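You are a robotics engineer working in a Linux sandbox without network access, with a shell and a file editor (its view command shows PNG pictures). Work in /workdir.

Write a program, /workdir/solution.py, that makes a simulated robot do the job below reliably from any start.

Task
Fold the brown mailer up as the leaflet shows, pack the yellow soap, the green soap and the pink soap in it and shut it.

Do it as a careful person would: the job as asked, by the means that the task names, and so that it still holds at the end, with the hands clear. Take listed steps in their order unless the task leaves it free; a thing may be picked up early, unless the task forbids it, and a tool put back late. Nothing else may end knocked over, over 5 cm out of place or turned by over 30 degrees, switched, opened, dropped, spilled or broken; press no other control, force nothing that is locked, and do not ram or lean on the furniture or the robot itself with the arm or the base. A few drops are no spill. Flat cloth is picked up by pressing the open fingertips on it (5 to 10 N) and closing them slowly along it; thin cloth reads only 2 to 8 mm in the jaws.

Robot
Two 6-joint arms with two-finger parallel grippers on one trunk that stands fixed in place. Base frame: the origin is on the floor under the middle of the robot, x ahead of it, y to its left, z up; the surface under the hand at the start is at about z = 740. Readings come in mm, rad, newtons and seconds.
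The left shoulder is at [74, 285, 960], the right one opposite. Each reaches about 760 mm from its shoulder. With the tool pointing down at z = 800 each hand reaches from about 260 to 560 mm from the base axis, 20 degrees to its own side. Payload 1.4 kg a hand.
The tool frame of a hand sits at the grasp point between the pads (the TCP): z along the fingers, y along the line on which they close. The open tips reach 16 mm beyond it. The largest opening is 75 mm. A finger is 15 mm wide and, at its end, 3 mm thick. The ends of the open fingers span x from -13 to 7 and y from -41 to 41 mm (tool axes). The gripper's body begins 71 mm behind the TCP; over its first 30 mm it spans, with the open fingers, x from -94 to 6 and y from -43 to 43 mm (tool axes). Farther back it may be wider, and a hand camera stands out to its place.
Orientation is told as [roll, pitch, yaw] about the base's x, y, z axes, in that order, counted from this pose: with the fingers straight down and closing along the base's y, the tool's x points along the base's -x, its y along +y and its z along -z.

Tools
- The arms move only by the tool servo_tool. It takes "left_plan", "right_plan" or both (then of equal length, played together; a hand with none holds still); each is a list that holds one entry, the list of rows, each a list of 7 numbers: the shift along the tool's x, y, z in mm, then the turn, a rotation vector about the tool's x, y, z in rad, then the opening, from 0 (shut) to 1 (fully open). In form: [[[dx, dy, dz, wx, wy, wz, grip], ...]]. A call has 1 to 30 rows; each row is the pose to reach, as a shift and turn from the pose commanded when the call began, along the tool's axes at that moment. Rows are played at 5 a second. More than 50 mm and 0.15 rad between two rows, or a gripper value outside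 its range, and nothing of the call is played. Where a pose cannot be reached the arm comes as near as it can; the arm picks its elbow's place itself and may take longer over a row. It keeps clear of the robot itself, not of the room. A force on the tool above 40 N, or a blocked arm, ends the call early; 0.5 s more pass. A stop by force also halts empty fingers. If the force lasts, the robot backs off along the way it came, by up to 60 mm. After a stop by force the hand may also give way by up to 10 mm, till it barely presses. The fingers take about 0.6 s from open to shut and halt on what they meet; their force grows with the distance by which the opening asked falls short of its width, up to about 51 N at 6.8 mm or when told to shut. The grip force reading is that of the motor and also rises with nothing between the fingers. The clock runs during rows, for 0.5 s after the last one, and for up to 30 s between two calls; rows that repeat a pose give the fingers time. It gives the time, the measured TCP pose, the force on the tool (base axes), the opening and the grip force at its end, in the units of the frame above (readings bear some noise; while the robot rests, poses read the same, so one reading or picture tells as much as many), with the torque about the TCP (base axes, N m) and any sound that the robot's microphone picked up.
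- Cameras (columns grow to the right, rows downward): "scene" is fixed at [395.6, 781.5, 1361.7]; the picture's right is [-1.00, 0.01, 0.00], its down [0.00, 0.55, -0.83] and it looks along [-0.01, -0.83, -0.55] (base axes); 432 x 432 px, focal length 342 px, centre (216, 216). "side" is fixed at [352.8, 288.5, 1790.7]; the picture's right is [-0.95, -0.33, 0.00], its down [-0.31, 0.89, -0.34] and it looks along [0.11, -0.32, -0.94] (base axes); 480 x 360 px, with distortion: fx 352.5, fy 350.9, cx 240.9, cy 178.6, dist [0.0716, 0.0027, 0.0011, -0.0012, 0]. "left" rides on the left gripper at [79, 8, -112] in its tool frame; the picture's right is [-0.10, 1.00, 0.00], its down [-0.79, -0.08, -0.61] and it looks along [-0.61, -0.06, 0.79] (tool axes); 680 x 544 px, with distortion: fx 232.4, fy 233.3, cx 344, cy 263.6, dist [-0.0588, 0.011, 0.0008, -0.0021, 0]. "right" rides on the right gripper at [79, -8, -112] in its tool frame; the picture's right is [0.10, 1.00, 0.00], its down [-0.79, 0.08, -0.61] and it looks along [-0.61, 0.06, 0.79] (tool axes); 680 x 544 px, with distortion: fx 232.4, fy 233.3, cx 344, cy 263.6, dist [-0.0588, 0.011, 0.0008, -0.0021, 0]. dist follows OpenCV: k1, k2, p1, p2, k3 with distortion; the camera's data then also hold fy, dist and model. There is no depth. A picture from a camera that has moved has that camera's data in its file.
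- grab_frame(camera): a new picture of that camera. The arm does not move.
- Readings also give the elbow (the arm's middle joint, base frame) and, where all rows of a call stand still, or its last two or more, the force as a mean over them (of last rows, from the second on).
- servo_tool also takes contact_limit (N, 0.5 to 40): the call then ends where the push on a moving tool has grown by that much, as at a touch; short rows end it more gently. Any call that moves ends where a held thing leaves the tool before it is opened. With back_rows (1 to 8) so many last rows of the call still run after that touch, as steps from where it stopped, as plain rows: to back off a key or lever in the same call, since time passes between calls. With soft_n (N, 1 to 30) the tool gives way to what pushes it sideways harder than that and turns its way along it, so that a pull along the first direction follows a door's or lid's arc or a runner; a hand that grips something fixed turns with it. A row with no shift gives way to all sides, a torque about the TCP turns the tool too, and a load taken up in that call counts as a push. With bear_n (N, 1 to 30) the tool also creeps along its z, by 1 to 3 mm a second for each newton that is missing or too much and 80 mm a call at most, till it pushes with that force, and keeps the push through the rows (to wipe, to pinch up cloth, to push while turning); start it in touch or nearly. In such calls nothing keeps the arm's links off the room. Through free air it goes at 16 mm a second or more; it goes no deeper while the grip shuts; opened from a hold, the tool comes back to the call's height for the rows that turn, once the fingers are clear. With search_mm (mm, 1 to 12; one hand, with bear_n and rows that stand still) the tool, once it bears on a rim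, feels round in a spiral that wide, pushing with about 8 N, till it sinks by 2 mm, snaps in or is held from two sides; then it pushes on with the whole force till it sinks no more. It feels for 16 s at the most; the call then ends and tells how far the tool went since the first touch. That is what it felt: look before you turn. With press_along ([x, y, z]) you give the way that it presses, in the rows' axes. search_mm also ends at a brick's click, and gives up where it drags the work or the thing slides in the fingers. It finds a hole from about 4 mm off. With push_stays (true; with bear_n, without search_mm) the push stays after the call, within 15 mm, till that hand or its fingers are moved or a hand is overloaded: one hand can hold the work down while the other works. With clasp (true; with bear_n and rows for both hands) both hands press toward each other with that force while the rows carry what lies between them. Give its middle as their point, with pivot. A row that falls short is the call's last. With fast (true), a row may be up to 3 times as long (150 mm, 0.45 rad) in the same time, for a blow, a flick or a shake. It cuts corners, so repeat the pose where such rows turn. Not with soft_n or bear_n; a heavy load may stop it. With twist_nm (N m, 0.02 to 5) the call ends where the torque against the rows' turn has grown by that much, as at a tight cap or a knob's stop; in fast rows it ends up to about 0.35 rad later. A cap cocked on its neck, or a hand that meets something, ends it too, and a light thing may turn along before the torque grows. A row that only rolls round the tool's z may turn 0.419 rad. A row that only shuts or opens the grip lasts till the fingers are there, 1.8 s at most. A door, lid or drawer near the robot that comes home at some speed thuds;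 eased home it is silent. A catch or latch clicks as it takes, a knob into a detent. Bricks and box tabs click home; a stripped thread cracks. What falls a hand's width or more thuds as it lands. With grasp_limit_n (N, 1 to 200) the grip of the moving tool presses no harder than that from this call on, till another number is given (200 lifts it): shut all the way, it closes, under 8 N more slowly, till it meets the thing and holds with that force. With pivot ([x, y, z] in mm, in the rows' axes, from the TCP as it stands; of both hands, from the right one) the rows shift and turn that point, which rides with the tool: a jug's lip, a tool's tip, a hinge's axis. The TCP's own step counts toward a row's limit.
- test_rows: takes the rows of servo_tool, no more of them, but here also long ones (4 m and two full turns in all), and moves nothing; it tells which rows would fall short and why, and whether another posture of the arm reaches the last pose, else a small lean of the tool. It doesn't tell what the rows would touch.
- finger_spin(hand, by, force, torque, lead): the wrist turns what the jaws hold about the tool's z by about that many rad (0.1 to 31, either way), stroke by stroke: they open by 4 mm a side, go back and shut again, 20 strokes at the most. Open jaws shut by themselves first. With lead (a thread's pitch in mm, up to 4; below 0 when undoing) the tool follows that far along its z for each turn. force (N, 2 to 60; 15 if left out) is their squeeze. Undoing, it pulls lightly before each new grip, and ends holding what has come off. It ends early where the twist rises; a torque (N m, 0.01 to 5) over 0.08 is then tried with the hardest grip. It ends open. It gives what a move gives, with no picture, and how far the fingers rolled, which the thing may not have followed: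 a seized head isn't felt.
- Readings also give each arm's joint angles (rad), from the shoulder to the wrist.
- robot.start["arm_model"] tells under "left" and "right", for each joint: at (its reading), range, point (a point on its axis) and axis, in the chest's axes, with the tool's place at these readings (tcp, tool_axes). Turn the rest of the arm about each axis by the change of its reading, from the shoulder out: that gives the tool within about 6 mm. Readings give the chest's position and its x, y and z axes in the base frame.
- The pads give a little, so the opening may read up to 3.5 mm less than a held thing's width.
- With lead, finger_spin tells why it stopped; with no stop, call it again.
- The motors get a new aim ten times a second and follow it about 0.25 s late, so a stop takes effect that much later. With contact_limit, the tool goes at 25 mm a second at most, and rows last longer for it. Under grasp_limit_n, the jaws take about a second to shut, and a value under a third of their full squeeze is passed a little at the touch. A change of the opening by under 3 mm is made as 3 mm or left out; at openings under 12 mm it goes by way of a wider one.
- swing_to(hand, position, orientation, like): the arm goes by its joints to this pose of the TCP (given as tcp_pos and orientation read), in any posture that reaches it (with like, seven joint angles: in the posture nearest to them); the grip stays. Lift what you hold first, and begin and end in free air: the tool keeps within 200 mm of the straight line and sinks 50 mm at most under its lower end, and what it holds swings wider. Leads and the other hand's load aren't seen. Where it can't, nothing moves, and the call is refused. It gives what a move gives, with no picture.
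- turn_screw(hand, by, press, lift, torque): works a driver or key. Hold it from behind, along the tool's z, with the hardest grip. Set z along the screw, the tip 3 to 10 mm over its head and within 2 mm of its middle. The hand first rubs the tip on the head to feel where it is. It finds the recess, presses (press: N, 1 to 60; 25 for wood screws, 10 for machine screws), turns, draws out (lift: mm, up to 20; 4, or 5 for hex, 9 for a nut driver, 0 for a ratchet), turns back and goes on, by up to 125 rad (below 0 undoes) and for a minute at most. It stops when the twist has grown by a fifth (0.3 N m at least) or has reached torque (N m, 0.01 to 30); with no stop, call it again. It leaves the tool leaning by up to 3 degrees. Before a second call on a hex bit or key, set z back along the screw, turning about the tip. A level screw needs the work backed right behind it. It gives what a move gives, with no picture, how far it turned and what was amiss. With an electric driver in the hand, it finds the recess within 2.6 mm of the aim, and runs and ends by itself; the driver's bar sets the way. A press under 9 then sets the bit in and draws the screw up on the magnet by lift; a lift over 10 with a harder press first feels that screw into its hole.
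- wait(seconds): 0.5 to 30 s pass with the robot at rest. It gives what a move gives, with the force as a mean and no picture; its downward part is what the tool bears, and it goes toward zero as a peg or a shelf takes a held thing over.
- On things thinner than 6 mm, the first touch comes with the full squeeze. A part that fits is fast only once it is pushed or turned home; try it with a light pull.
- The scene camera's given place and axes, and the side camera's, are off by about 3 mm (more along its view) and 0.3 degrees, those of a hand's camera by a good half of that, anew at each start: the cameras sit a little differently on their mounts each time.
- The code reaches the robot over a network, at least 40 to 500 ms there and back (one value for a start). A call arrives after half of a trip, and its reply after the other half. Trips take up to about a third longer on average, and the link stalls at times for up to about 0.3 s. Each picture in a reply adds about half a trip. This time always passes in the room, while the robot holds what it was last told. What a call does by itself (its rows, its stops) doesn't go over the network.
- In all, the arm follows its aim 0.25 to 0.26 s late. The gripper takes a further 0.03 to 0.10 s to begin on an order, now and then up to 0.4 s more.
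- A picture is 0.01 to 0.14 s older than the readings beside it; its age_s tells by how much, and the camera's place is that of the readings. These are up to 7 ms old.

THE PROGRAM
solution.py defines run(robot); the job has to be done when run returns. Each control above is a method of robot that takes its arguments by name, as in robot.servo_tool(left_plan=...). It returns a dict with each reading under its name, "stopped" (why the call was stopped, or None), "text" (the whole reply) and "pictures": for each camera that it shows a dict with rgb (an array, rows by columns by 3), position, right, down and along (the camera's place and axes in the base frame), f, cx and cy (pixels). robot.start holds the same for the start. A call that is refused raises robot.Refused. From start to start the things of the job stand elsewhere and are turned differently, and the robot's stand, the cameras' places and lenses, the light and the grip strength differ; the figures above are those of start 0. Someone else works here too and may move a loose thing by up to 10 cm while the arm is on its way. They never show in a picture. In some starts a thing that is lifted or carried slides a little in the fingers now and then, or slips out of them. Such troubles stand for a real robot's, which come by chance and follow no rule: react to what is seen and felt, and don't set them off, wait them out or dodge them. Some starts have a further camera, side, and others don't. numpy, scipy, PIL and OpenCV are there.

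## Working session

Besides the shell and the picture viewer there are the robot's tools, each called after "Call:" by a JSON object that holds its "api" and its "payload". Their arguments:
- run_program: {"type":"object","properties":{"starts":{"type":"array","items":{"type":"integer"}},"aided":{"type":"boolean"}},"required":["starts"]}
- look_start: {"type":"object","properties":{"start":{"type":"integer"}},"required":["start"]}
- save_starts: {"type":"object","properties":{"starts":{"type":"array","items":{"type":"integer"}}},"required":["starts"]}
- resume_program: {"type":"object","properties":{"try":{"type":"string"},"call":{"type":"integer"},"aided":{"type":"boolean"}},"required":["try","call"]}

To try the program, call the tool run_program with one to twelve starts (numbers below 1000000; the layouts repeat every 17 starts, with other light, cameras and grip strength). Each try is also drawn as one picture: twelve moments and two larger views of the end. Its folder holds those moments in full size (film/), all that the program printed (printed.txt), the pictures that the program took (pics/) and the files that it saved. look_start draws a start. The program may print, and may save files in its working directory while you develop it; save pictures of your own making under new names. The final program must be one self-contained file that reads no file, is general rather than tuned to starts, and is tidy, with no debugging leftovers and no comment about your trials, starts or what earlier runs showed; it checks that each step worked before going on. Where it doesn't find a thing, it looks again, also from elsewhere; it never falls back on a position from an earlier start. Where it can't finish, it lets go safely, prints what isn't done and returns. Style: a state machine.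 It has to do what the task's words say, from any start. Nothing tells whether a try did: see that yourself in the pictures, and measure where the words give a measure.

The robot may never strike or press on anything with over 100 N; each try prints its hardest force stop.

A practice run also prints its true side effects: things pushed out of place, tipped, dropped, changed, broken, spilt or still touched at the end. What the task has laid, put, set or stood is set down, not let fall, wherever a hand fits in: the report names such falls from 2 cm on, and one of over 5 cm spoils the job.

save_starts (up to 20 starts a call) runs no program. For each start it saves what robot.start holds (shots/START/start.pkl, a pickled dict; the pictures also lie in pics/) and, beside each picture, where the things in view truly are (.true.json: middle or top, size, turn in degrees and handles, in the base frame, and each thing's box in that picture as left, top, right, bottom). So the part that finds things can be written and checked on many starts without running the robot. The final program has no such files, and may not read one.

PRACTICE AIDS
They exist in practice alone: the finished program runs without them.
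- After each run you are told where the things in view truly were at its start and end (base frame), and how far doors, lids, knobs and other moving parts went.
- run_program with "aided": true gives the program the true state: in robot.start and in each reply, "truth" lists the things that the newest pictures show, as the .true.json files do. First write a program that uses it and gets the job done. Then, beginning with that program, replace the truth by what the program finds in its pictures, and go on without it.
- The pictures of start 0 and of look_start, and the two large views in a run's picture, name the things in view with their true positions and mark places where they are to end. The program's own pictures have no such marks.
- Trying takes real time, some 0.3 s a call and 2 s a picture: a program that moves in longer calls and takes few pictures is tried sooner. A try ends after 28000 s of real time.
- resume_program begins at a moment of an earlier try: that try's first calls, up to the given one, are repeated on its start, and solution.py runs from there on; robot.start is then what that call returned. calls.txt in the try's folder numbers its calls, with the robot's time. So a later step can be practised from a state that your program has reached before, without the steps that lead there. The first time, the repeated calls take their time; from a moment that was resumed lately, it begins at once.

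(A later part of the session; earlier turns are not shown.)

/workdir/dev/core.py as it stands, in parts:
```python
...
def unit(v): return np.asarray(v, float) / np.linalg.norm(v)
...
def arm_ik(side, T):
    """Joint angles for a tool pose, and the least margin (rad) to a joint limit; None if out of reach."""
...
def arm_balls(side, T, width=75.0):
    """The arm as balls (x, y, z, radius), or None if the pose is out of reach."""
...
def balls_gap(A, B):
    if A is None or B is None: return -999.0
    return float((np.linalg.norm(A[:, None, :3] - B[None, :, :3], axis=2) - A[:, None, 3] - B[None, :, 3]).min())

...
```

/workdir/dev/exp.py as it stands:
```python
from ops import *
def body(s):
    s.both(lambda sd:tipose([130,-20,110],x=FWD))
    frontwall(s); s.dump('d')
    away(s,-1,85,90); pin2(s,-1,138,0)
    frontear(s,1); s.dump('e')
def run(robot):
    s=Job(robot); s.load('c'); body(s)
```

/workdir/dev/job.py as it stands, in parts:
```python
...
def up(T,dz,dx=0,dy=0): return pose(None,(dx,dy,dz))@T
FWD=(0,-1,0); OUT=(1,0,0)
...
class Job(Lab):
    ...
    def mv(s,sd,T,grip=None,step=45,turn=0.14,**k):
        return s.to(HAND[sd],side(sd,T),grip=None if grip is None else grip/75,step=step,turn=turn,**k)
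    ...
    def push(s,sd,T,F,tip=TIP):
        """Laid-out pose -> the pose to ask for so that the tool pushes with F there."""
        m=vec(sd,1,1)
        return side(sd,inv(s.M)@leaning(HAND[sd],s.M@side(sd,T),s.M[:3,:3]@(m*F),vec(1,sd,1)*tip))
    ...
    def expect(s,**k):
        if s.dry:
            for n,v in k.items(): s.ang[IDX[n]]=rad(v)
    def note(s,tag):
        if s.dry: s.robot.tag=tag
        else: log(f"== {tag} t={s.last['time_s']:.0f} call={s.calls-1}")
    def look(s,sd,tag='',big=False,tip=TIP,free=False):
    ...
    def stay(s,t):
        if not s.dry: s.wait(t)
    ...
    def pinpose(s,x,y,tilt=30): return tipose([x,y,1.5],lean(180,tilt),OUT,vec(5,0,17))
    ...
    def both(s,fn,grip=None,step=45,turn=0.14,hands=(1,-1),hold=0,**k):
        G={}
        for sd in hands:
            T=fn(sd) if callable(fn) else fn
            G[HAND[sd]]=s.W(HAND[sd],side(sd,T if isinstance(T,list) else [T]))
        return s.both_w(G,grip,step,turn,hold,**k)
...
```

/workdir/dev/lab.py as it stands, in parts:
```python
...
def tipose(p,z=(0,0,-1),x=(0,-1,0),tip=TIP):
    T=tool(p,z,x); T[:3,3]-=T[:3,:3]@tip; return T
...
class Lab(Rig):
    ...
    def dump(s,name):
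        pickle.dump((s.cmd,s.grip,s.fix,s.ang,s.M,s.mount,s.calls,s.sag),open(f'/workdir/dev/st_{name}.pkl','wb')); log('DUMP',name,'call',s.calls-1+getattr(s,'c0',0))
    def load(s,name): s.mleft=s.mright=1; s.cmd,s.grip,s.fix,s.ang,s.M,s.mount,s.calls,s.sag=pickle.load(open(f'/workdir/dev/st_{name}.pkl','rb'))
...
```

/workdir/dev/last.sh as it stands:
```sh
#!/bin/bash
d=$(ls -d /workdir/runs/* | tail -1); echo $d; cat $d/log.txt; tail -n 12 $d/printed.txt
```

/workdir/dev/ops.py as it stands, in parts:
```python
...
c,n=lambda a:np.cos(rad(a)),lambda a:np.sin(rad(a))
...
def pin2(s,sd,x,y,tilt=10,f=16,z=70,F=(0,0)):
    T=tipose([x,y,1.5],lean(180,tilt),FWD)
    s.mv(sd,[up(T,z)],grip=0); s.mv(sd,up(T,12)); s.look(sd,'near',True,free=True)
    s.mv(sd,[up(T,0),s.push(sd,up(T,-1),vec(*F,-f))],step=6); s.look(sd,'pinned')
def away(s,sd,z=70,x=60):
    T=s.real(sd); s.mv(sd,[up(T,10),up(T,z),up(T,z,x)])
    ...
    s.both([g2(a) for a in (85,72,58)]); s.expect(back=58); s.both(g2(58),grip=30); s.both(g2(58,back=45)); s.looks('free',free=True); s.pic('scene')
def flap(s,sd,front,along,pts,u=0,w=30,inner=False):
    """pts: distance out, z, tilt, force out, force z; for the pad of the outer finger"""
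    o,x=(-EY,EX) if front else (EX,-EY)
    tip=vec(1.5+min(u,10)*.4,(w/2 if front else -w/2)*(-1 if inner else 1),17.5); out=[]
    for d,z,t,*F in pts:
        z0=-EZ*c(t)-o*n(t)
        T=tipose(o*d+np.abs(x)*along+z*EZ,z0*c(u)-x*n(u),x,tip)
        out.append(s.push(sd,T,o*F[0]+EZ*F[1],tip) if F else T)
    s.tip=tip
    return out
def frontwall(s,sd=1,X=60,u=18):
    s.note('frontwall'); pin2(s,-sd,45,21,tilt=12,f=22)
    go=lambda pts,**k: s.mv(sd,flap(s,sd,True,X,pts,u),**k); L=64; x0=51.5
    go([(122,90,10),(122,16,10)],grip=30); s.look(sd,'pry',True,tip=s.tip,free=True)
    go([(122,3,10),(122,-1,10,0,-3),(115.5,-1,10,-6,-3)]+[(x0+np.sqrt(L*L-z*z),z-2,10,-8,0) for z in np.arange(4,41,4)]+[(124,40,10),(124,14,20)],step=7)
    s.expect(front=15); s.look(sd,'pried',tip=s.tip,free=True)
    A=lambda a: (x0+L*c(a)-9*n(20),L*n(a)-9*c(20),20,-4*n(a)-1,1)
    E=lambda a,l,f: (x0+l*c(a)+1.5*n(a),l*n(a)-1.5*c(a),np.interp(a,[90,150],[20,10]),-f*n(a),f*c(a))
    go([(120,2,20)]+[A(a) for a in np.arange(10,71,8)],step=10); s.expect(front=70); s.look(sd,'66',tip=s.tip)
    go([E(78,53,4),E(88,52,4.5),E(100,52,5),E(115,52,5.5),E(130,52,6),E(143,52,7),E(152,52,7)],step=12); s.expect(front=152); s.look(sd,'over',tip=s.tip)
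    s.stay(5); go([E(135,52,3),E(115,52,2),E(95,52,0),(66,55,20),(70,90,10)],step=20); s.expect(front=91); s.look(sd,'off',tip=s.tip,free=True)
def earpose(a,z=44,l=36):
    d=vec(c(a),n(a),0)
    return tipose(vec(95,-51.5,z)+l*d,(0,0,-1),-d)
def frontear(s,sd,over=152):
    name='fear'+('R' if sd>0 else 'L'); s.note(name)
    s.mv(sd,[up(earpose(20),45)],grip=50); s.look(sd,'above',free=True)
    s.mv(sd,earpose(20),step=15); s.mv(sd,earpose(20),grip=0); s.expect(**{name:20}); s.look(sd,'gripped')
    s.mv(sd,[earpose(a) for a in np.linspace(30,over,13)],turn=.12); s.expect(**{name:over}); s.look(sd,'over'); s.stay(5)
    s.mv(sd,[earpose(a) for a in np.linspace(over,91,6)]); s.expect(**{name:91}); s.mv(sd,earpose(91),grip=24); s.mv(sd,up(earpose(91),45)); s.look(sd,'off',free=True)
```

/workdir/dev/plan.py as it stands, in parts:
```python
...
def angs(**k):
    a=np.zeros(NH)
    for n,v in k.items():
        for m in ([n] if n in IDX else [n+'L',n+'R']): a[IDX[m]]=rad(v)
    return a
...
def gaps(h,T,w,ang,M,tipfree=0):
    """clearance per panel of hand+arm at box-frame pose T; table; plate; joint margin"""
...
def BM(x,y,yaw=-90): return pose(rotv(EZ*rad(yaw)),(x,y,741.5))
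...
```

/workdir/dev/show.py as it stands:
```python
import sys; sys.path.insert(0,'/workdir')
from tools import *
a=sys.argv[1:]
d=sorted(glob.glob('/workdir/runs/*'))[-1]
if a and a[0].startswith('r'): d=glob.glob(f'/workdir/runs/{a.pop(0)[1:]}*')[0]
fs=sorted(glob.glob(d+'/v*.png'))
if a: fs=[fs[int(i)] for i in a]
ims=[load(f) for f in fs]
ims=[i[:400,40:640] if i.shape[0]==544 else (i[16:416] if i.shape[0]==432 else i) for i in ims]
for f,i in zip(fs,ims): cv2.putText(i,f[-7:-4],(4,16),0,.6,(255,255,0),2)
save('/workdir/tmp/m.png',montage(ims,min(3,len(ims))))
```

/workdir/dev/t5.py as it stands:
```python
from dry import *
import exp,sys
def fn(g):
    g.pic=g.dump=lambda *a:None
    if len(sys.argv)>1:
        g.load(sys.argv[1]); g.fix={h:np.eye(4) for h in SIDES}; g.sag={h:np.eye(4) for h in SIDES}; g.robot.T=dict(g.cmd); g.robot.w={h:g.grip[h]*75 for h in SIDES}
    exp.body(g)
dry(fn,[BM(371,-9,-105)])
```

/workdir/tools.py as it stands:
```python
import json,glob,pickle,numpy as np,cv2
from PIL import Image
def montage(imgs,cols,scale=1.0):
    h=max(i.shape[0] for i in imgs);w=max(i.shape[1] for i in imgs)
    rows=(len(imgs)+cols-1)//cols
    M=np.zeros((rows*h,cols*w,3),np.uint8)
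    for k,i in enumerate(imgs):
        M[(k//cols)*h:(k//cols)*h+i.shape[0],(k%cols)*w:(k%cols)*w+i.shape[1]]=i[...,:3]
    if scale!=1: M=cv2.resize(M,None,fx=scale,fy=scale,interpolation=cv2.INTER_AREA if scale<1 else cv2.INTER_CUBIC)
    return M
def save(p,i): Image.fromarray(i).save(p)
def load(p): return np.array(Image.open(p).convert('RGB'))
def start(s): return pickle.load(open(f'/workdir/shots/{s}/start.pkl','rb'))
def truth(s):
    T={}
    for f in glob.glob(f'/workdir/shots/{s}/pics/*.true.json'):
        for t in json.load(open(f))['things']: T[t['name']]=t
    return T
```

```bash
cd /workdir; dev/last.sh
```

```text
/workdir/runs/038_start0
== frontwall t=104 call=80
v00 near l [45.2 23.3 19. ] F [0.7 0.2 2. ] w0 hit0.82 d 7.4 sag [ 2.2 -3.8 -1.9] box(378,5,741,-95) front=1 back=47 lid=-1 bearL=89 bearR=90
v01 pinned l [45.8 21.2  0.9] F [-1.2 -1.6 17. ] w0 hit0.79 d 2.8 box(378,5,741,-95) front=1 back=44 lid=-1 bearL=89 bearR=90
v02 pry r [  72.8 -125.4   21.2] F [-0.7  0.5  1.6] w30 hit0.82 d 4.3 sag [ 3.8  7.8 -0. ] box(378,5,741,-95) front=1 back=44 lid=-1 bearL=89 fearR=1 bearR=90
v03 pried r [  52.8 -129.    14.2] F [-0.3  1.4  2.4] w30 hit0.85 d 1.9 sag [ 3.8  1.8 -0.3] box(380,5,741,-94) front=1 back=44 lid=-1 bearL=89 fearR=1 bearR=90
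v04 66 r [ 55.2 -58.2  53. ] F [ 0.3 -0.9 -2.7] w30 hit0.75 d 3.8 box(380,5,741,-94) front=1 back=44 lid=-1 bearL=89 fearR=1 bearR=90
v05 over r [58.   6.3 26.9] F [ 3.2 -3.6  0.7] w30 hit0.78 d 2.8 box(380,5,741,-94) front=1 back=44 bearL=89 fearR=1 bearR=90
v06 off r [ 57.8 -59.   88.8] F [-0.7 -0.4 -2.1] w30 hit0.75 d 5.3 sag [-8.3 -4.2 -1. ] box(380,5,741,-94) front=1 back=44 lid=-1 bearL=89 fearR=1 bearR=90
DUMP d call 97
v07 near l [133.   -5.3  14.7] F [ 0.  -0.1  1.6] w0 hit0.77 d 3.8 sag [ 3.9 -0.2 -2.6] box(380,5,741,-94) front=1 back=44 bearL=89 fearR=1 bearR=90
v08 pinned l [136.6  -1.1   1.3] F [ 0.7  0.1 14. ] w0 hit0.77 d 3.2 box(380,5,741,-94) front=1 back=44 bearL=89 fearR=1 bearR=90
== fearR t=142 call=103
v09 above r [129.3 -40.8  85.4] F [-0.5  2.2 -0.7] w50 hit0.81 d 7.2 sag [-1.8  0.5  1.2] box(380,5,741,-94) bearL=89 fearR=1 bearR=90
v10 gripped r [128.6 -41.5  47.1] F [-0.3 -0.3  1.7] w0 hit0.87 d 1.3 box(380,5,741,-94) bearL=89 fearR=1 bearR=90
v11 over r [ 65.3 -40.2  45.8] F [-2.9  3.8 -1.7] w0 hit0.76 d 3.2 box(380,5,741,-94) front=1 back=44 bearL=89 fearR=1 bearR=90
v12 off r [ 89.5 -13.6  86.2] F [-0.3 -0.7 -0.7] w24 hit0.87 d 1.6 sag [-4.6 -3.2  2.8] box(380,5,741,-94) back=44 bearL=89 fearR=1 bearR=90
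DUMP e call 115
```

```bash
cd /workdir; python3 dev/show.py 2 3; cd dev; python3 - <<'EOF'
from ops import *
R=pickle.load(open('../runs/038_start0/rec.pkl','rb'))
for r in R[3:8]:
    print(r['time_s'],r['moved'],r['cmd']['right'][:3,3],r['right_tcp_pos'],r['right_wrist_force'])
d=pickle.load(open('../runs/038_start0/d02.pkl','rb')); print(d['before'].round(3)); print(d['truth']['brown mailer'])
d=pickle.load(open('../runs/038_start0/d03.pkl','rb')); print(d['before'].round(3))
EOF
```

```text
108.9 ['left'] [ 348.2 -124.1  871.4] [349.2, -123.9, 870.8] [1.1, 1.4, -0.4]
112.8 ['right'] [260.1 -46.8 782.5] [256.3, -54.6, 782.5] [0.6, 0.6, 1.6]
120.7 ['right'] [258.  -34.1 777.3] [254.2, -35.9, 777.6] [1.4, 0.2, 2.4]
124.8 ['right'] [325.1 -44.1 818.5] [325.9, -44.0, 818.0] [-0.9, -0.2, -2.7]
128.0 ['right'] [392.7 -51.7 787.9] [394.3, -51.8, 789.2] [-3.8, -2.9, 0.7]
[[  1.    0.   -0.    5. ]
 [ -0.    1.    0.  -12.5]
 [  0.   -0.    1.   -3.7]
 [  0.    0.    0.    1. ]]
{'name': 'brown mailer', 'centre': [378.0, 5.0, 741.0], 'size': [196.0, 103.0, 3.0], 'yaw': -95.0, 'tilt': 0, 'foot_top_z': [740.0, 743.0]}
[[ 1.   0.  -0.  13. ]
 [-0.   1.   0.  -6.1]
 [ 0.  -0.   1.  -2.9]
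 [ 0.   0.   0.   1. ]]
```

View /workdir/tmp/m.png

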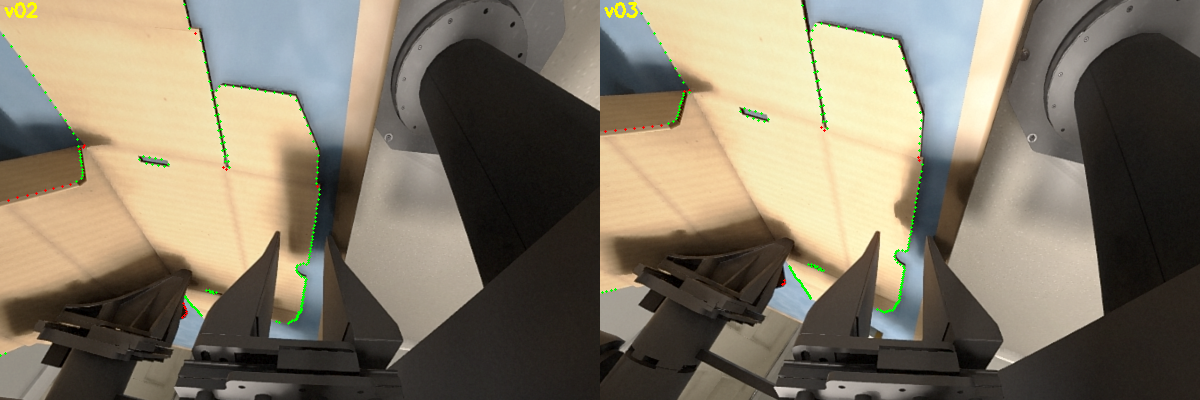

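```bash
cd /workdir; python3 - <<'EOF'
t=open('dev/ops.py').read()
old=t[t.index("    go([(122,3,10)"):t.index("    s.expect(front=15)")]
t=t.replace(old,'''    go([(120,3,10),(120,-2,10,0,-2)],step=5); s.look(sd,'down',tip=s.tip)
    go([(115.5,-2,10,-8,-2)],step=5); s.look(sd,'in',tip=s.tip)
    go([(115.5,z,10,-8,0) for z in (-2,-1,0,1,2,3,4)],step=5); s.look(sd,'up',tip=s.tip)
    go([(x0+np.sqrt(L*L-z*z),z-2,10,-8,0) for z in np.arange(8,41,4)]+[(124,40,10),(124,14,20)],step=7)
''')
t=t.replace("    A=lambda a: (x0+L*c(a)-9","    if not s.dry and s.ang[IDX['front']]<.1: raise SystemExit\n    A=lambda a: (x0+L*c(a)-9")
open('dev/ops.py','w').write(t)
EOF
```

```text
(no output)
```

Call:
{"api": "resume_program", "payload": {"try": "runs/037_start0", "call": 79, "aided": true}}

```text
start 0: the program ran to its end; ended at 125 s after 16 calls; force stops 0; side effects: order box is still touched; picture: runs/039_start0/film.png
truly, at the start (base frame, mm): brown mailer middle [371.0, -9.0, 741.0], turned -105.0 degrees; yellow soap middle [337.0, 270.0, 748.0], turned -115.0 degrees; brown mailer inside top [375.0, -10.0, 743.0], turned -105.0 degrees; green soap middle [333.0, -352.0, 748.0], turned -125.0 degrees; pink soap middle [510.0, -338.0, 748.0], turned -106.0 degrees; brown mailer right inner wall middle [320.0, -201.0, 741.0], turned to -0.0 degrees (shut 90.0, open 0.0); brown mailer right wall top middle [329.0, -168.0, 741.0], turned to -0.0 degrees (shut 90.0, open 0.0); brown mailer right outer wall middle [338.0, -134.0, 741.0], turned to -0.0 degrees (shut 90.0, open 0.0); brown mailer right back ear middle [420.0, -143.0, 741.0], turned to 0.0 degrees (shut 90.0, open 0.0); brown mailer front wall middle [291.0, 12.0, 741.0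], turned to 0.0 degrees (shut 90.0, open 0.0); brown mailer right front ear middle [262.0, -102.0, 741.0], turned to -0.0 degrees (shut 90.0, open 0.0); brown mailer left front ear middle [322.0, 126.0, 741.0], turned to -0.0 degrees (shut 90.0, open 0.0); brown mailer right lid wing middle [502.0, -157.0, 741.0], turned to 0.0 degrees (shut 90.0, open 0.0); brown mailer left outer wall middle [404.0, 117.0, 741.0], turned to -0.0 degrees (shut 90.0, open 0.0); brown mailer back wall middle [452.0, -30.0, 741.0], turned to -0.0 degrees (shut 90.0, open 0.0); brown mailer left wall top middle [413.0, 151.0, 741.0], turned to -0.0 degrees (shut 90.0, open 0.0)
truly, at the end (base frame, mm): brown mailer middle [387.0, 3.0, 741.0], turned -90.0 degrees; yellow soap middle [337.0, 270.0, 748.0], turned -114.0 degrees; brown mailer inside top [391.0, 3.0, 743.0], turned -90.0 degrees; green soap middle [333.0, -352.0, 748.0], turned -125.0 degrees; pink soap middle [510.0, -338.0, 748.0], turned -106.0 degrees; brown mailer left back ear middle [444.0, 99.0, 779.0], turned to 89.0 degrees (shut 90.0, open 0.0); brown mailer front wall middle [304.0, 3.0, 742.0], turned to -0.0 degrees (shut 90.0, open 0.0); brown mailer back wall middle [461.0, 3.0, 763.0], turned to 43.8 degrees (shut 90.0, open 0.0); brown mailer right front ear middle [306.0, -114.0, 742.0], turned to 0.8 degrees (shut 90.0, open 0.0); brown mailer left outer wall middle [386.0, 133.0, 742.0], turned to 0.0 degrees (shut 90.0, open 0.0); brown mailer left wall top middle [386.0, 168.0, 742.0], turned to 0.0 degrees (shut 90.0, open 0.0); brown mailer left front ear middle [305.0, 121.0, 742.0], turned to 0.5 degrees (shut 90.0, open 0.0); brown mailer lid middle [521.0, 4.0, 819.0], turned to -1.2 degrees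 (shut 90.0, open 0.0); brown mailer left lid wing middle [520.0, 114.0, 819.0], turned to 0.0 degrees (shut 90.0, open 0.0); brown mailer right outer wall middle [387.0, -127.0, 742.0], turned to 0.1 degrees (shut 90.0, open 0.0); brown mailer right back ear middle [445.0, -92.0, 779.0], turned to 89.5 degrees (shut 90.0, open 0.0)
truly, parts that move: brown mailer right inner wall turns from 90 (shut) to 0 (open) degrees: -0 at the start, -0 to -0 on the way, 0 at the end; brown mailer right wall top turns from 90 (shut) to 0 (open) degrees: -0 at the start, -0 to -0 on the way, 0 at the end; brown mailer right outer wall turns from 90 (shut) to 0 (open) degrees: -0 at the start, -0 to 0.5 on the way, 0.1 at the end; brown mailer right back ear turns from 90 (shut) to 0 (open) degrees: 0 at the start, 0 to 89.5 on the way, 89.5 at the end; brown mailer front wall turns from 90 (shut) to 0 (open) degrees: 0 at the start, 0 to 1.2 on the way, -0 at the end; brown mailer right front ear turns from 90 (shut) to 0 (open) degrees: -0 at the start, -0 to 0.8 on the way, 0.8 at the end; brown mailer left front ear turns from 90 (shut) to 0 (open) degrees: -0 at the start, -0 to 0.5 on the way, 0.5 at the end; brown mailer right lid wing turns from 90 (shut) to 0 (open) degrees: 0 at the start, 0 to 0 on the way, 0 at the end
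```

```bash
cd /workdir; dev/last.sh
```

```text
/workdir/runs/039_start0
== frontwall t=104 call=80
v00 near l [45.2 23.3 18.9] F [ 0.4 -0.7  1.8] w0 hit0.82 d 7.4 sag [ 2.4 -3.6 -2. ] box(378,5,741,-95) front=1 back=47 lid=-1 bearL=89 bearR=90
v01 pinned l [45.5 21.8  0.9] F [ 0.8  3.6 18.7] w0 hit0.79 d 3.0 box(378,5,741,-95) front=1 back=44 lid=-1 bearL=89 bearR=90
v02 pry r [  73.  -126.3   21.6] F [0.4 0.7 0.6] w30 hit0.82 d 4.3 sag [ 4.3  7.4 -0.5] box(378,5,741,-95) front=1 back=44 lid=-1 bearL=89 fearR=1 bearR=90
v03 down r [  56.1 -118.5   -0.5] F [ 1.   0.4 12.8] w30 hit0.85 d 1.7 box(378,5,741,-95) front=1 back=44 lid=-1 bearL=89 fearR=1 bearR=90
v04 in r [  56.1 -118.    -0.6] F [  3.1 -12.3  21.3] w31 hit0.86 d 4.6 box(378,5,741,-95) front=1 back=44 lid=-1 bearL=89 fearR=1 bearR=90
v05 up r [  54.7 -114.6    0.6] F [ 0.6 -5.7  0.1] w30 hit0.83 d 2.5 box(382,4,741,-92) back=44 lid=-1 bearL=89 fearR=1 bearR=90
v06 pried r [  49.9 -125.7   12.9] F [1.1 0.3 1.6] w30 hit0.81 d 4.6 sag [3.8 3.4 1.2] box(387,3,741,-90) back=44 lid=-1 bearL=89 fearR=1 bearR=90
```

```bash
cd /workdir; python3 - <<'EOF'
t=open('dev/ops.py').read()
t=t.replace("def frontwall(s,sd=1,X=60,u=18)","def frontwall(s,sd=1,X=45,u=0)")
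t=t.replace("go([(120,3,10),(120,-2,10,0,-2)],step=5)","go([(119,3,10),(119,-1,10,0,-1)],step=5)")
t=t.replace("go([(115.5,-2,10,-8,-2)],step=5)","go([(115.5,-1,10,-5,0)],step=5)")
t=t.replace("go([(115.5,z,10,-8,0) for z in (-2,-1,0,1,2,3,4)],step=5)","go([(115.5,z,10,-6,0) for z in (0,1,2,3,4,6,8)],step=5)")
t=t.replace("z-2,10,-8,0) for z in np.arange(8,41,4)]","z-2,10,-6,0) for z in np.arange(12,41,4)]")
t=t.replace("    A=lambda a: (x0+L*c(a)-9","    X,u=60,18\n    A=lambda a: (x0+L*c(a)-9")
open('dev/ops.py','w').write(t)
EOF
cd dev; python3 t5.py c
```

```text
4 frontwall l lid:-5 bearL:-5 wingL:-5
13 frontwall l lid:1 bearL:2 wingL:0
time 50.09999999999999 calls 23
```

Call:
{"api": "resume_program", "payload": {"try": "runs/037_start0", "call": 79, "aided": true}}

```text
start 0: the program ran to its end; ended at 124 s after 16 calls; force stops 0; side effects: order box is still touched; picture: runs/040_start0/film.png
truly, at the start (base frame, mm): brown mailer middle [371.0, -9.0, 741.0], turned -105.0 degrees; yellow soap middle [337.0, 270.0, 748.0], turned -115.0 degrees; brown mailer inside top [375.0, -10.0, 743.0], turned -105.0 degrees; green soap middle [333.0, -352.0, 748.0], turned -125.0 degrees; pink soap middle [510.0, -338.0, 748.0], turned -106.0 degrees; brown mailer right inner wall middle [320.0, -201.0, 741.0], turned to -0.0 degrees (shut 90.0, open 0.0); brown mailer right wall top middle [329.0, -168.0, 741.0], turned to -0.0 degrees (shut 90.0, open 0.0); brown mailer right outer wall middle [338.0, -134.0, 741.0], turned to -0.0 degrees (shut 90.0, open 0.0); brown mailer right back ear middle [420.0, -143.0, 741.0], turned to 0.0 degrees (shut 90.0, open 0.0); brown mailer front wall middle [291.0, 12.0, 741.0], turned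 to 0.0 degrees (shut 90.0, open 0.0); brown mailer right front ear middle [262.0, -102.0, 741.0], turned to -0.0 degrees (shut 90.0, open 0.0); brown mailer left front ear middle [322.0, 126.0, 741.0], turned to -0.0 degrees (shut 90.0, open 0.0); brown mailer right lid wing middle [502.0, -157.0, 741.0], turned to 0.0 degrees (shut 90.0, open 0.0); brown mailer left outer wall middle [404.0, 117.0, 741.0], turned to -0.0 degrees (shut 90.0, open 0.0); brown mailer back wall middle [452.0, -30.0, 741.0], turned to -0.0 degrees (shut 90.0, open 0.0); brown mailer left wall top middle [413.0, 151.0, 741.0], turned to -0.0 degrees (shut 90.0, open 0.0)
truly, at the end (base frame, mm): brown mailer middle [384.0, 4.0, 741.0], turned -92.0 degrees; yellow soap middle [337.0, 270.0, 748.0], turned -114.0 degrees; brown mailer inside top [388.0, 4.0, 743.0], turned -92.0 degrees; green soap middle [333.0, -352.0, 748.0], turned -125.0 degrees; pink soap middle [510.0, -338.0, 748.0], turned -106.0 degrees; brown mailer front wall middle [301.0, 6.0, 742.0], turned to 0.6 degrees (shut 90.0, open 0.0); brown mailer left back ear middle [444.0, 97.0, 779.0], turned to 89.0 degrees (shut 90.0, open 0.0); brown mailer back wall middle [458.0, 1.0, 764.0], turned to 44.1 degrees (shut 90.0, open 0.0); brown mailer left outer wall middle [388.0, 134.0, 742.0], turned to 0.0 degrees (shut 90.0, open 0.0); brown mailer right front ear middle [298.0, -111.0, 742.0], turned to 0.8 degrees (shut 90.0, open 0.0); brown mailer left wall top middle [389.0, 168.0, 742.0], turned to 0.0 degrees (shut 90.0, open 0.0); brown mailer left front ear middle [306.0, 124.0, 742.0], turned to 0.5 degrees (shut 90.0, open 0.0); brown mailer lid middle [517.0, 0.0, 819.0], turned to -1.2 degrees (shut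 90.0, open 0.0); brown mailer left lid wing middle [520.0, 110.0, 819.0], turned to 0.0 degrees (shut 90.0, open 0.0); brown mailer right back ear middle [438.0, -93.0, 779.0], turned to 89.5 degrees (shut 90.0, open 0.0); brown mailer right outer wall middle [380.0, -126.0, 742.0], turned to 0.0 degrees (shut 90.0, open 0.0)
truly, parts that move: brown mailer right inner wall turns from 90 (shut) to 0 (open) degrees: -0 at the start, -0 to -0 on the way, 0 at the end; brown mailer right wall top turns from 90 (shut) to 0 (open) degrees: -0 at the start, -0 to -0 on the way, 0 at the end; brown mailer right outer wall turns from 90 (shut) to 0 (open) degrees: -0 at the start, -0 to 0.5 on the way, 0 at the end; brown mailer right back ear turns from 90 (shut) to 0 (open) degrees: 0 at the start, 0 to 89.5 on the way, 89.5 at the end; brown mailer front wall turns from 90 (shut) to 0 (open) degrees: 0 at the start, 0 to 3 on the way, 0.6 at the end; brown mailer right front ear turns from 90 (shut) to 0 (open) degrees: -0 at the start, -0 to 0.8 on the way, 0.8 at the end; brown mailer left front ear turns from 90 (shut) to 0 (open) degrees: -0 at the start, -0 to 0.5 on the way, 0.5 at the end; brown mailer right lid wing turns from 90 (shut) to 0 (open) degrees: 0 at the start, 0 to 0 on the way, 0 at the end
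```

```bash
cd /workdir; dev/last.sh
```

```text
/workdir/runs/040_start0
== frontwall t=104 call=80
v00 near l [45.2 23.3 18.9] F [ 0.4 -0.7  1.8] w0 hit0.82 d 7.4 sag [ 2.4 -3.6 -2. ] box(378,5,741,-95) front=1 back=47 lid=-1 bearL=89 bearR=90
v01 pinned l [45.6 21.7  0.9] F [ 0.9  3.5 19.1] w0 hit0.80 d 2.9 box(378,5,741,-95) front=1 back=44 lid=-1 bearL=89 bearR=90
v02 pry r [  53.5 -127.5   24.1] F [0.1 0.3 1.3] w30 hit0.81 d 3.0 sag [ 4.4  5.2 -2.6] box(378,5,741,-95) front=1 back=44 lid=-1 bearL=89 fearR=1 bearR=90
v03 down r [  41.7 -119.9   -1.2] F [-2.4 -1.7  5.4] w30 hit0.87 d 2.6 box(378,5,741,-95) front=1 back=44 lid=-1 bearL=89 fearR=1 bearR=90
v04 in r [  41.8 -118.1   -1.2] F [ 2.1 -6.9  7.9] w31 hit0.86 d 0.7 box(378,5,741,-95) front=1 back=44 lid=-1 bearL=89 fearR=1 bearR=90
v05 up r [  41.5 -114.6    1.3] F [-0.6 -3.5 -4.1] w30 hit0.83 d 3.4 box(380,4,741,-93) front=3 back=44 lid=-1 bearL=89 fearR=1 bearR=90
v06 pried r [  37.6 -123.6   14. ] F [0.4 0.  1.9] w30 hit0.85 d 4.6 sag [ 3.3  1.7 -1.4] box(384,4,741,-92) front=1 back=44 lid=-1 bearL=89 fearR=1 bearR=90
```

```bash
cd /workdir; cat > dev/exp.py <<'EOF'
from ops import *
def body(s):
    s.both(lambda sd:tipose([130,-20,110],x=FWD))
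    sd=1; X=30; u=0
    T=s.pinpose(-15,15,20); s.mv(-1,[up(T,90),up(T,12)],grip=0); s.look(-1,'near',True,free=True)
    s.mv(-1,[up(T,0),s.push(-1,up(T,-1),vec(0,-3,-20))],step=6); s.look(-1,'pinned')
    go=lambda pts,**k: s.mv(sd,flap(s,sd,True,X,pts,u),**k); L=64; x0=51.5
    s.mv(1,tipose([130,-110,90],x=OUT))
    go([(122,70,10),(122,16,10)],grip=30); s.look(sd,'pry',True,tip=s.tip,free=True); s.dump('t')
    for f in (6,10):
        go([(120,3,10),(120,-1,10,0,-3),(115.5,-1,10,-f,-2)]+[(x0+np.sqrt(L*L-z*z),z-2,10,-f,0) for z in np.arange(4,21,4)],step=7); s.look(sd,'up',tip=s.tip)
        go([(x0+np.sqrt(L*L-z*z),z-2,10,-f,0) for z in np.arange(24,41,4)],step=7); s.look(sd,'up2',tip=s.tip)
        go([(124,40,10),(122,16,10)]); s.look(sd,'pried',tip=s.tip,free=True)
def run(robot):
    s=Job(robot); s.load('c'); body(s)
EOF
cd dev; python3 t5.py c
```

```text
2  l other:[-6]
3  l other:[8]
4  r other:[-27]
5  r other:[-17]
6  r other:[-2]
7  r other:[-15]
8  r other:[-3]
9  r other:[-7]
10  r other:[-16]
11  r other:[-10]
time 23.500000000000004 calls 11
```

```bash
cd /workdir; python3 - <<'EOF'
t=open('dev/exp.py').read()
t=t.replace("    s.mv(1,tipose([130,-110,90],x=OUT))\n","").replace("    sd=1; X=30; u=0\n","    sd=1; X=35; u=0\n    s.mv(1,tipose([170,-130,100],x=OUT))\n").replace("s.pinpose(-15,15,20)","s.pinpose(-5,36,25)")
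open('dev/exp.py','w').write(t)
EOF
cd dev; python3 t5.py c
```

```text
7  r other:[5]
10  r other:[2]
time 23.900000000000002 calls 11
```

Call:
{"api": "resume_program", "payload": {"try": "runs/037_start0", "call": 79, "aided": true}}

```text
start 0: the program ran to its end; ended at 126 s after 20 calls; force stops 0; side effects: order box is still touched; order box front is still touched; picture: runs/041_start0/film.png
truly, at the start (base frame, mm): brown mailer middle [371.0, -9.0, 741.0], turned -105.0 degrees; yellow soap middle [337.0, 270.0, 748.0], turned -115.0 degrees; brown mailer inside top [375.0, -10.0, 743.0], turned -105.0 degrees; green soap middle [333.0, -352.0, 748.0], turned -125.0 degrees; pink soap middle [510.0, -338.0, 748.0], turned -106.0 degrees; brown mailer right inner wall middle [320.0, -201.0, 741.0], turned to -0.0 degrees (shut 90.0, open 0.0); brown mailer right wall top middle [329.0, -168.0, 741.0], turned to -0.0 degrees (shut 90.0, open 0.0); brown mailer right outer wall middle [338.0, -134.0, 741.0], turned to -0.0 degrees (shut 90.0, open 0.0); brown mailer right back ear middle [420.0, -143.0, 741.0], turned to 0.0 degrees (shut 90.0, open 0.0); brown mailer front wall middle [291.0, 12.0, 741.0], turned to 0.0 degrees (shut 90.0, open 0.0); brown mailer right front ear middle [262.0, -102.0, 741.0], turned to -0.0 degrees (shut 90.0, open 0.0); brown mailer left front ear middle [322.0, 126.0, 741.0], turned to -0.0 degrees (shut 90.0, open 0.0); brown mailer right lid wing middle [502.0, -157.0, 741.0], turned to 0.0 degrees (shut 90.0, open 0.0); brown mailer left outer wall middle [404.0, 117.0, 741.0], turned to -0.0 degrees (shut 90.0, open 0.0); brown mailer back wall middle [452.0, -30.0, 741.0],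 turned to -0.0 degrees (shut 90.0, open 0.0); brown mailer left wall top middle [413.0, 151.0, 741.0], turned to -0.0 degrees (shut 90.0, open 0.0)
truly, at the end (base frame, mm): brown mailer middle [380.0, 4.0, 752.0], turned -94.0 degrees; yellow soap middle [337.0, 270.0, 748.0], turned -114.0 degrees; brown mailer inside top [384.0, 4.0, 753.0], turned -94.0 degrees; green soap middle [333.0, -352.0, 748.0], turned -125.0 degrees; pink soap middle [510.0, -338.0, 748.0], turned -106.0 degrees; brown mailer back wall middle [456.0, -1.0, 759.0], turned to 46.0 degrees (shut 90.0, open 0.0); brown mailer front wall middle [300.0, 11.0, 772.0], turned to 5.8 degrees (shut 90.0, open 0.0); brown mailer right front ear middle [292.0, -107.0, 772.0], turned to 0.8 degrees (shut 90.0, open 0.0); brown mailer right back ear middle [435.0, -95.0, 777.0], turned to 89.5 degrees (shut 90.0, open 0.0); brown mailer left back ear middle [449.0, 95.0, 777.0], turned to 89.0 degrees (shut 90.0, open 0.0); brown mailer lid middle [524.0, -7.0, 804.0], turned to -1.3 degrees (shut 90.0, open 0.0); brown mailer right outer wall middle [370.0, -125.0, 753.0], turned to 2.5 degrees (shut 90.0, open 0.0); brown mailer left outer wall middle [390.0, 134.0, 753.0], turned to 2.6 degrees (shut 90.0, open 0.0); brown mailer left front ear middle [310.0, 128.0, 772.0], turned to 0.5 degrees (shut 90.0, open 0.0); brown mailer right lid wing middle [515.0, -116.0, 804.0], turned to 0.0 degrees (shut 90.0, open 0.0); brown mailer left lid wing middle [532.0, 103.0, 804.0], turned to 0.0 degrees (shut 90.0, open 0.0)
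truly, parts that move: brown mailer right inner wall turns from 90 (shut) to 0 (open) degrees: -0 at the start, -0 to -0 on the way, 0 at the end; brown mailer right wall top turns from 90 (shut) to 0 (open) degrees: -0 at the start, -0 to -0 on the way, 0 at the end; brown mailer right outer wall turns from 90 (shut) to 0 (open) degrees: -0 at the start, -0 to 2.5 on the way, 2.5 at the end; brown mailer right back ear turns from 90 (shut) to 0 (open) degrees: 0 at the start, 0 to 89.5 on the way, 89.5 at the end; brown mailer front wall turns from 90 (shut) to 0 (open) degrees: 0 at the start, 0 to 5.8 on the way, 5.8 at the end; brown mailer right front ear turns from 90 (shut) to 0 (open) degrees: -0 at the start, -0 to 0.8 on the way, 0.8 at the end; brown mailer left front ear turns from 90 (shut) to 0 (open) degrees: -0 at the start, -0 to 0.5 on the way, 0.5 at the end; brown mailer right lid wing turns from 90 (shut) to 0 (open) degrees: 0 at the start, 0 to 0 on the way, 0 at the end
```

```bash
cd /workdir; dev/last.sh; python3 dev/show.py 2 3 4 6 7 8
```

```text
/workdir/runs/041_start0
v00 near l [-7.1 38.7 18.2] F [0.7 0.4 1.8] w0 hit0.69 d 10.6 sag [ 5.2 -5.3 -2.1] box(378,5,741,-95) front=1 back=47 lid=-1 bearL=89 fearR=1 bearR=90
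v01 pinned l [-8.8 38.8  1.7] F [-1.3  2.1 16.5] w0 hit0.66 d 2.9 box(378,5,741,-95) front=1 back=47 lid=-1 bearL=89 fearR=1 bearR=90
v02 pry r [  41.4 -126.3   23.7] F [ 0.2 -0.5  1.3] w30 hit0.90 d 3.3 sag [ 3.   2.8 -1.9] box(378,5,741,-95) front=1 back=47 lid=-1 bearL=89 fearR=1 bearR=90
DUMP t call 87
v03 up r [  34.3 -114.3    3.2] F [-2.2 -6.4 -3.9] w31 hit0.88 d 8.2 box(378,5,745,-95) tilt=3 front=4 back=47 lid=-1 bearL=89 outerL=1 fearR=1 bearR=90 outerR=1
   > right hand out of reach, approached as far as the arm can: row 7 (row 7: the arm would meet the other arm; short by 4.0 mm and 0.0 rad)
v04 up2 r [  33.5 -115.     9.8] F [-1.1 -8.7 -2.4] w31 hit0.78 d 12.1 box(379,5,752,-94) tilt=12 front=6 back=46 lid=-1 bearL=89 outerL=2 fearR=1 bearR=90 outerR=2
   > right hand out of reach, approached as far as the arm can: row 1 (row 1: the arm would meet the other arm; short by 28.0 mm and 0.087 rad)
v05 pried r [  34.5 -114.2    5.2] F [-2.5 -8.3 -1.9] w31 hit0.82 d 4.7 sag [0. 0. 0.] box(379,5,752,-94) tilt=12 front=6 back=46 lid=-1 bearL=89 outerL=3 fearR=1 bearR=90 outerR=2
   > right hand out of reach, approached as far as the arm can: row 1 (row 1: the arm would meet the other arm; short by 5.0 mm and 0.14 rad)
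v06 up r [  34.7 -114.1    4.3] F [-1.8 -7.9 -1.9] w31 hit0.83 d 1.4 box(380,5,752,-94) tilt=12 front=6 back=46 lid=-1 bearL=89 outerL=3 fearR=1 bearR=90 outerR=2
   > right hand out of reach, approached as far as the arm can: row 1 (row 1: the arm would meet the other arm; short by 7.0 mm and 0.0 rad)
v07 up2 r [  34.7 -114.     4.3] F [-2.4 -7.  -2.2] w31 hit0.84 d 0.9 box(380,4,752,-94) tilt=12 front=6 back=46 lid=-1 bearL=89 outerL=3 fearR=1 bearR=90 outerR=2
   > right hand out of reach, approached as far as the arm can: row 1 (row 1: the arm would meet the other arm; short by 35.0 mm and 0.14 rad)
v08 pried r [  34.7 -114.1    4.2] F [-3.  -7.7 -0.9] w31 hit0.84 d 0.2 sag [0. 0. 0.] box(380,4,752,-94) tilt=12 front=6 back=46 lid=-1 bearL=89 outerL=3 fearR=1 bearR=90 outerR=2
```

View /workdir/tmp/m.png

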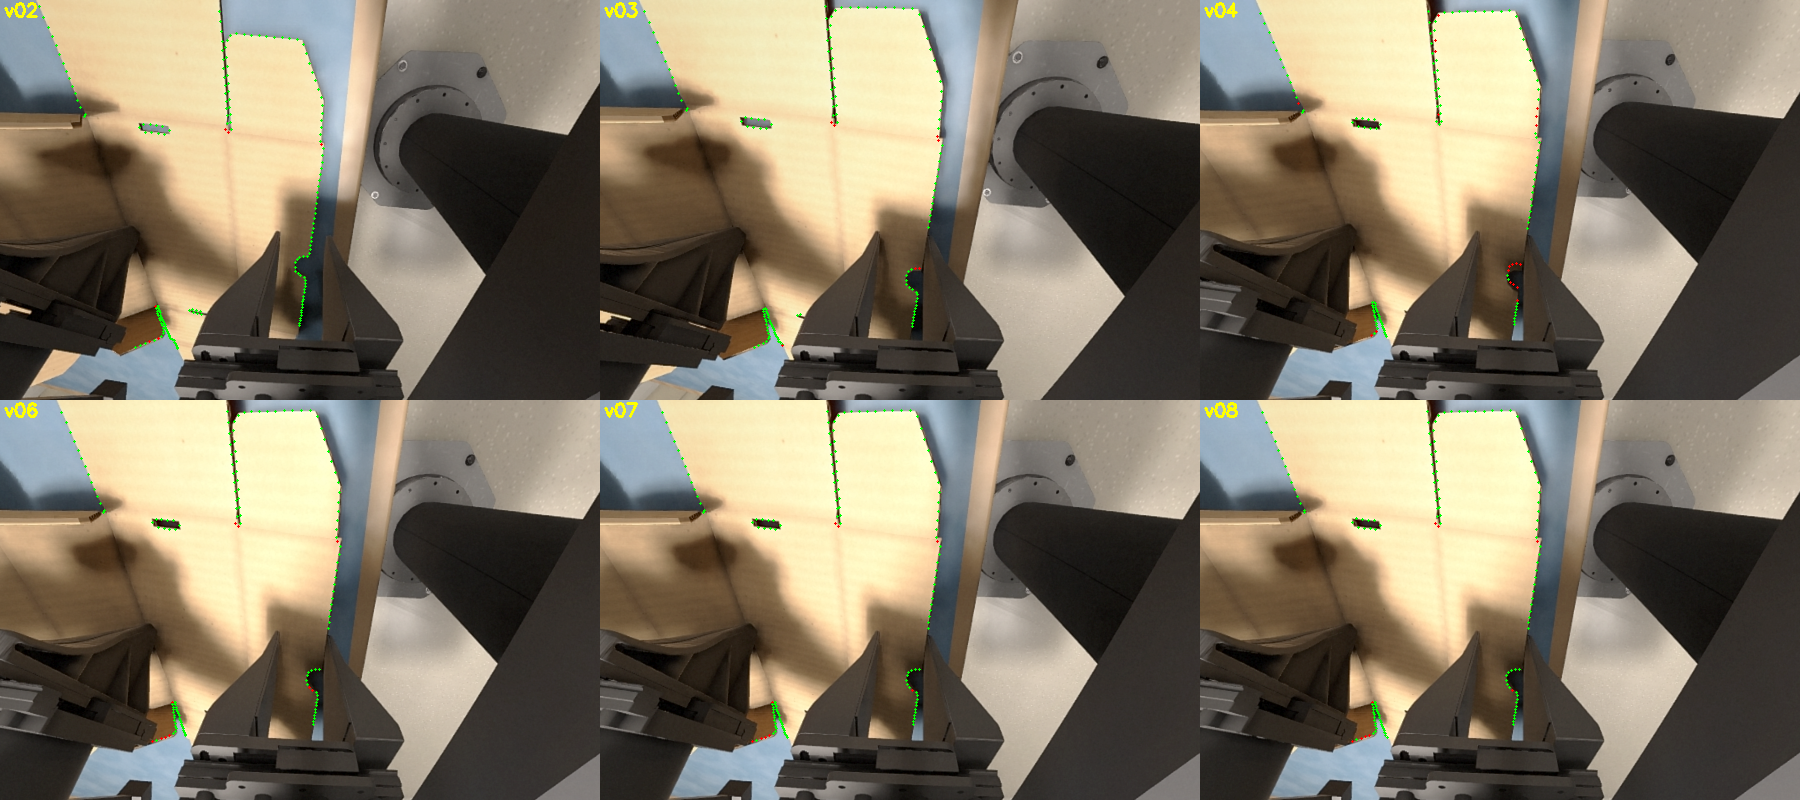

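```bash
cd /workdir/dev; cat > t9.py <<'EOF'
from ops import *
from plan import *
class S:
    def push(s,sd,T,*a): return T
s=S(); Ms=[BM(385,0),BM(370,25,-95),BM(400,-25,-85)]
def pinT(x,y,az,tx,ty): 
    z=unit(vec(np.tan(rad(tx)),np.tan(rad(ty)),-1)); return tipose([x,y,1.5],z,(c(az),n(az),0))
A=[angs(back=45,bear=90,front=f) for f in (120,155)]
def score(p,X1,X2,u):
    T=pinT(*p); out=[]
    W=flap(s,1,True,X1,[(102,36,10),(115,0,10)],0)+flap(s,1,True,X2,[(68,50,20),(28,47,14),(3,25,10)],u)
    card=min(gaps('left',T,0,a,Ms[0],1)['per'][1:].min() for a in A)
    o=[];m=[]
    for M in Ms:
        B=arm_balls('left',M@T,0); m.append(deg(arm_ik('left',M@T)[1]))
        o.append([balls_gap(B,arm_balls('right',M@w,30)) for w in W])
    o=np.min(o,0)
    return card,o,min(m)
rng=np.random.default_rng(0); best=[]
for it in range(1500):
    v=np.r_[rng.uniform(-60,0),rng.uniform(12,24),rng.uniform(-170,-80),rng.uniform(0,35),rng.uniform(-15,15),rng.uniform(25,50),rng.uniform(25,70),rng.uniform(0,25)]
    if it>500 and best: v=best[rng.integers(min(5,len(best)))][1]+rng.normal(size=8)*[4,1,6,3,3,3,4,3]; v[5]=max(v[5],25); v[6]=max(v[6],25); v[7]=min(v[7],25); v[1]=min(v[1],22); v[3]=min(v[3],32)
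    cd,o,m=score(v[:5],*v[5:])
    f=min(cd-5,0)*10+min(o.min()-16,0)*6+min(m-10,0)*5-(v[5]-v[0])*.5-(v[6]-v[0])*.5
    best.append((f,v,cd,o,m)); best.sort(key=lambda a:-a[0]); best=best[:6]
for b in best: print(*[np.round(x,1) for x in b])
EOF
time python3 t9.py
```

```text
-74.5 [ -27.1   22.  -109.9   24.1    5.    32.6   51.4   24.5] 4.5 [25.9 27.  70.7 41.5 18.6] 65.3
-75.2 [ -32.8   21.9 -120.    24.2    3.1   25.    48.4   25. ] 4.4 [27.3 41.4 71.7 42.9 21.1] 62.6
-77.0 [ -36.4   22.  -122.5   24.1    1.4   28.4   47.6   23.8] 4.7 [33.7 53.2 73.7 43.3 20.6] 59.9
-77.3 [ -35.    22.  -113.3   24.7    4.1   30.6   40.6   24.6] 4.3 [30.1 39.1 69.2 40.4 17. ] 64.3
-78.3 [ -38.1   22.  -118.3   22.6    1.7   33.6   46.8   24. ] 5.1 [36.  51.3 73.3 42.9 20.2] 59.2
-78.7 [ -31.4   22.  -106.9   26.5    5.9   35.7   44.6   25. ] 4.3 [30.  32.8 73.1 44.3 21.8] 65.4
real	0m47.332s
user	1m29.740s
sys	0m4.152s
```

```bash
cd /workdir; python3 - <<'EOF'
t=open('dev/ops.py').read()
a=t.index('def flap'); b=t.index('def earpose')
t=t[:a]+'''def flap(s,sd,front,along,pts,u=0,w=30,inner=False,pin=None):
    """pts: distance out, z, tilt, force out, force z; for the pad of the outer finger"""
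    o,x=(-EY,EX) if front else (EX,-EY)
    tip=vec(1.5+min(u,10)*.4,(w/2 if front else -w/2)*(-1 if inner else 1),17.5); out=[]
    for d,z,t,*F in pts:
        z0=-EZ*c(t)-o*n(t); p=o*d+np.abs(x)*along
        T=tipose(p+z*EZ,z0*c(u)-x*n(u),x,tip)
        aim=o if pin is None else (p-pin)/((p-pin)@o)
        out.append(s.push(sd,T,aim*F[0]+EZ*F[1],tip) if F else T)
    s.tip=tip
    return out
def pin3(s,sd,T,f=22,z=80):
    s.mv(sd,[up(T,z)],grip=0); s.mv(sd,up(T,12)); s.look(sd,'near',True,free=True)
    s.mv(sd,[up(T,0),s.push(sd,up(T,-1),vec(0,0,-f))],step=6); s.look(sd,'pinned')
def frontwall(s,sd=1):
    s.note('frontwall'); pin=vec(-30,20,0)
    s.mv(sd,tipose([150,-120,100],x=OUT))
    pin3(s,-sd,tipose([30,20,1.5],(-n(24),n(4),-c(24)),(-c(115),-n(115),0)),26)
    X,u=28,0
    go=lambda pts,pin=None,**k: s.mv(sd,flap(s,sd,True,X,pts,u,pin=pin),**k); L=64; x0=51.5
    go([(122,70,10),(122,16,10)],grip=30); s.look(sd,'pry',True,tip=s.tip,free=True)
    go([(120,3,10),(120,-1,10,0,-3),(115.5,-1,10,-4,-2)],step=7)
    go([(x0+np.sqrt(L*L-z*z),z-2,10,-6,0) for z in np.arange(2,47,4)],pin=pin,step=7); s.look(sd,'up',tip=s.tip)
    go([(124,46,10),(124,14,20)])
    s.expect(front=15); s.look(sd,'pried',tip=s.tip,free=True)
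    if not s.dry and s.ang[IDX['front']]<.1: raise SystemExit
    X,u=48,20
    A=lambda a: (x0+L*c(a)-9*n(20),L*n(a)-9*c(20),20,-4*n(a)-1,1)
    E=lambda a,l,f: (x0+l*c(a)+1.5*n(a),l*n(a)-1.5*c(a),np.interp(a,[90,150],[20,10]),-f*n(a),f*c(a))
    go([(121,14,20),(120,2,20)]+[A(a) for a in np.arange(10,71,8)],step=10); s.expect(front=70); s.look(sd,'66',tip=s.tip)
    go([E(78,53,4),E(88,52,4.5),E(100,52,5),E(115,52,5.5)],step=12); s.look(sd,'115',tip=s.tip)
    go([E(130,52,6),E(143,52,7),E(152,52,7)],step=12); s.expect(front=152); s.look(sd,'over',tip=s.tip)
    s.stay(5); go([E(135,52,3),E(115,52,2),E(95,52,0),(66,55,20),(70,90,10)],step=20); s.expect(front=91); s.look(sd,'off',tip=s.tip,free=True)
'''+t[b:]
open('dev/ops.py','w').write(t)
EOF
cat > dev/exp.py <<'EOF'
from ops import *
def body(s):
    s.both(lambda sd:tipose([130,-20,110],x=FWD))
    frontwall(s); s.dump('d')
    away(s,-1,95,110); pin2(s,-1,138,0)
    frontear(s,1); s.dump('e')
def run(robot):
    s=Job(robot); s.load('c'); body(s)
EOF
cd dev; python3 t5.py c
```

```text
5 frontwall l lid:2 bearL:-5 wingL:3
14 frontwall l bearL:-1
time 51.59999999999999 calls 24
```

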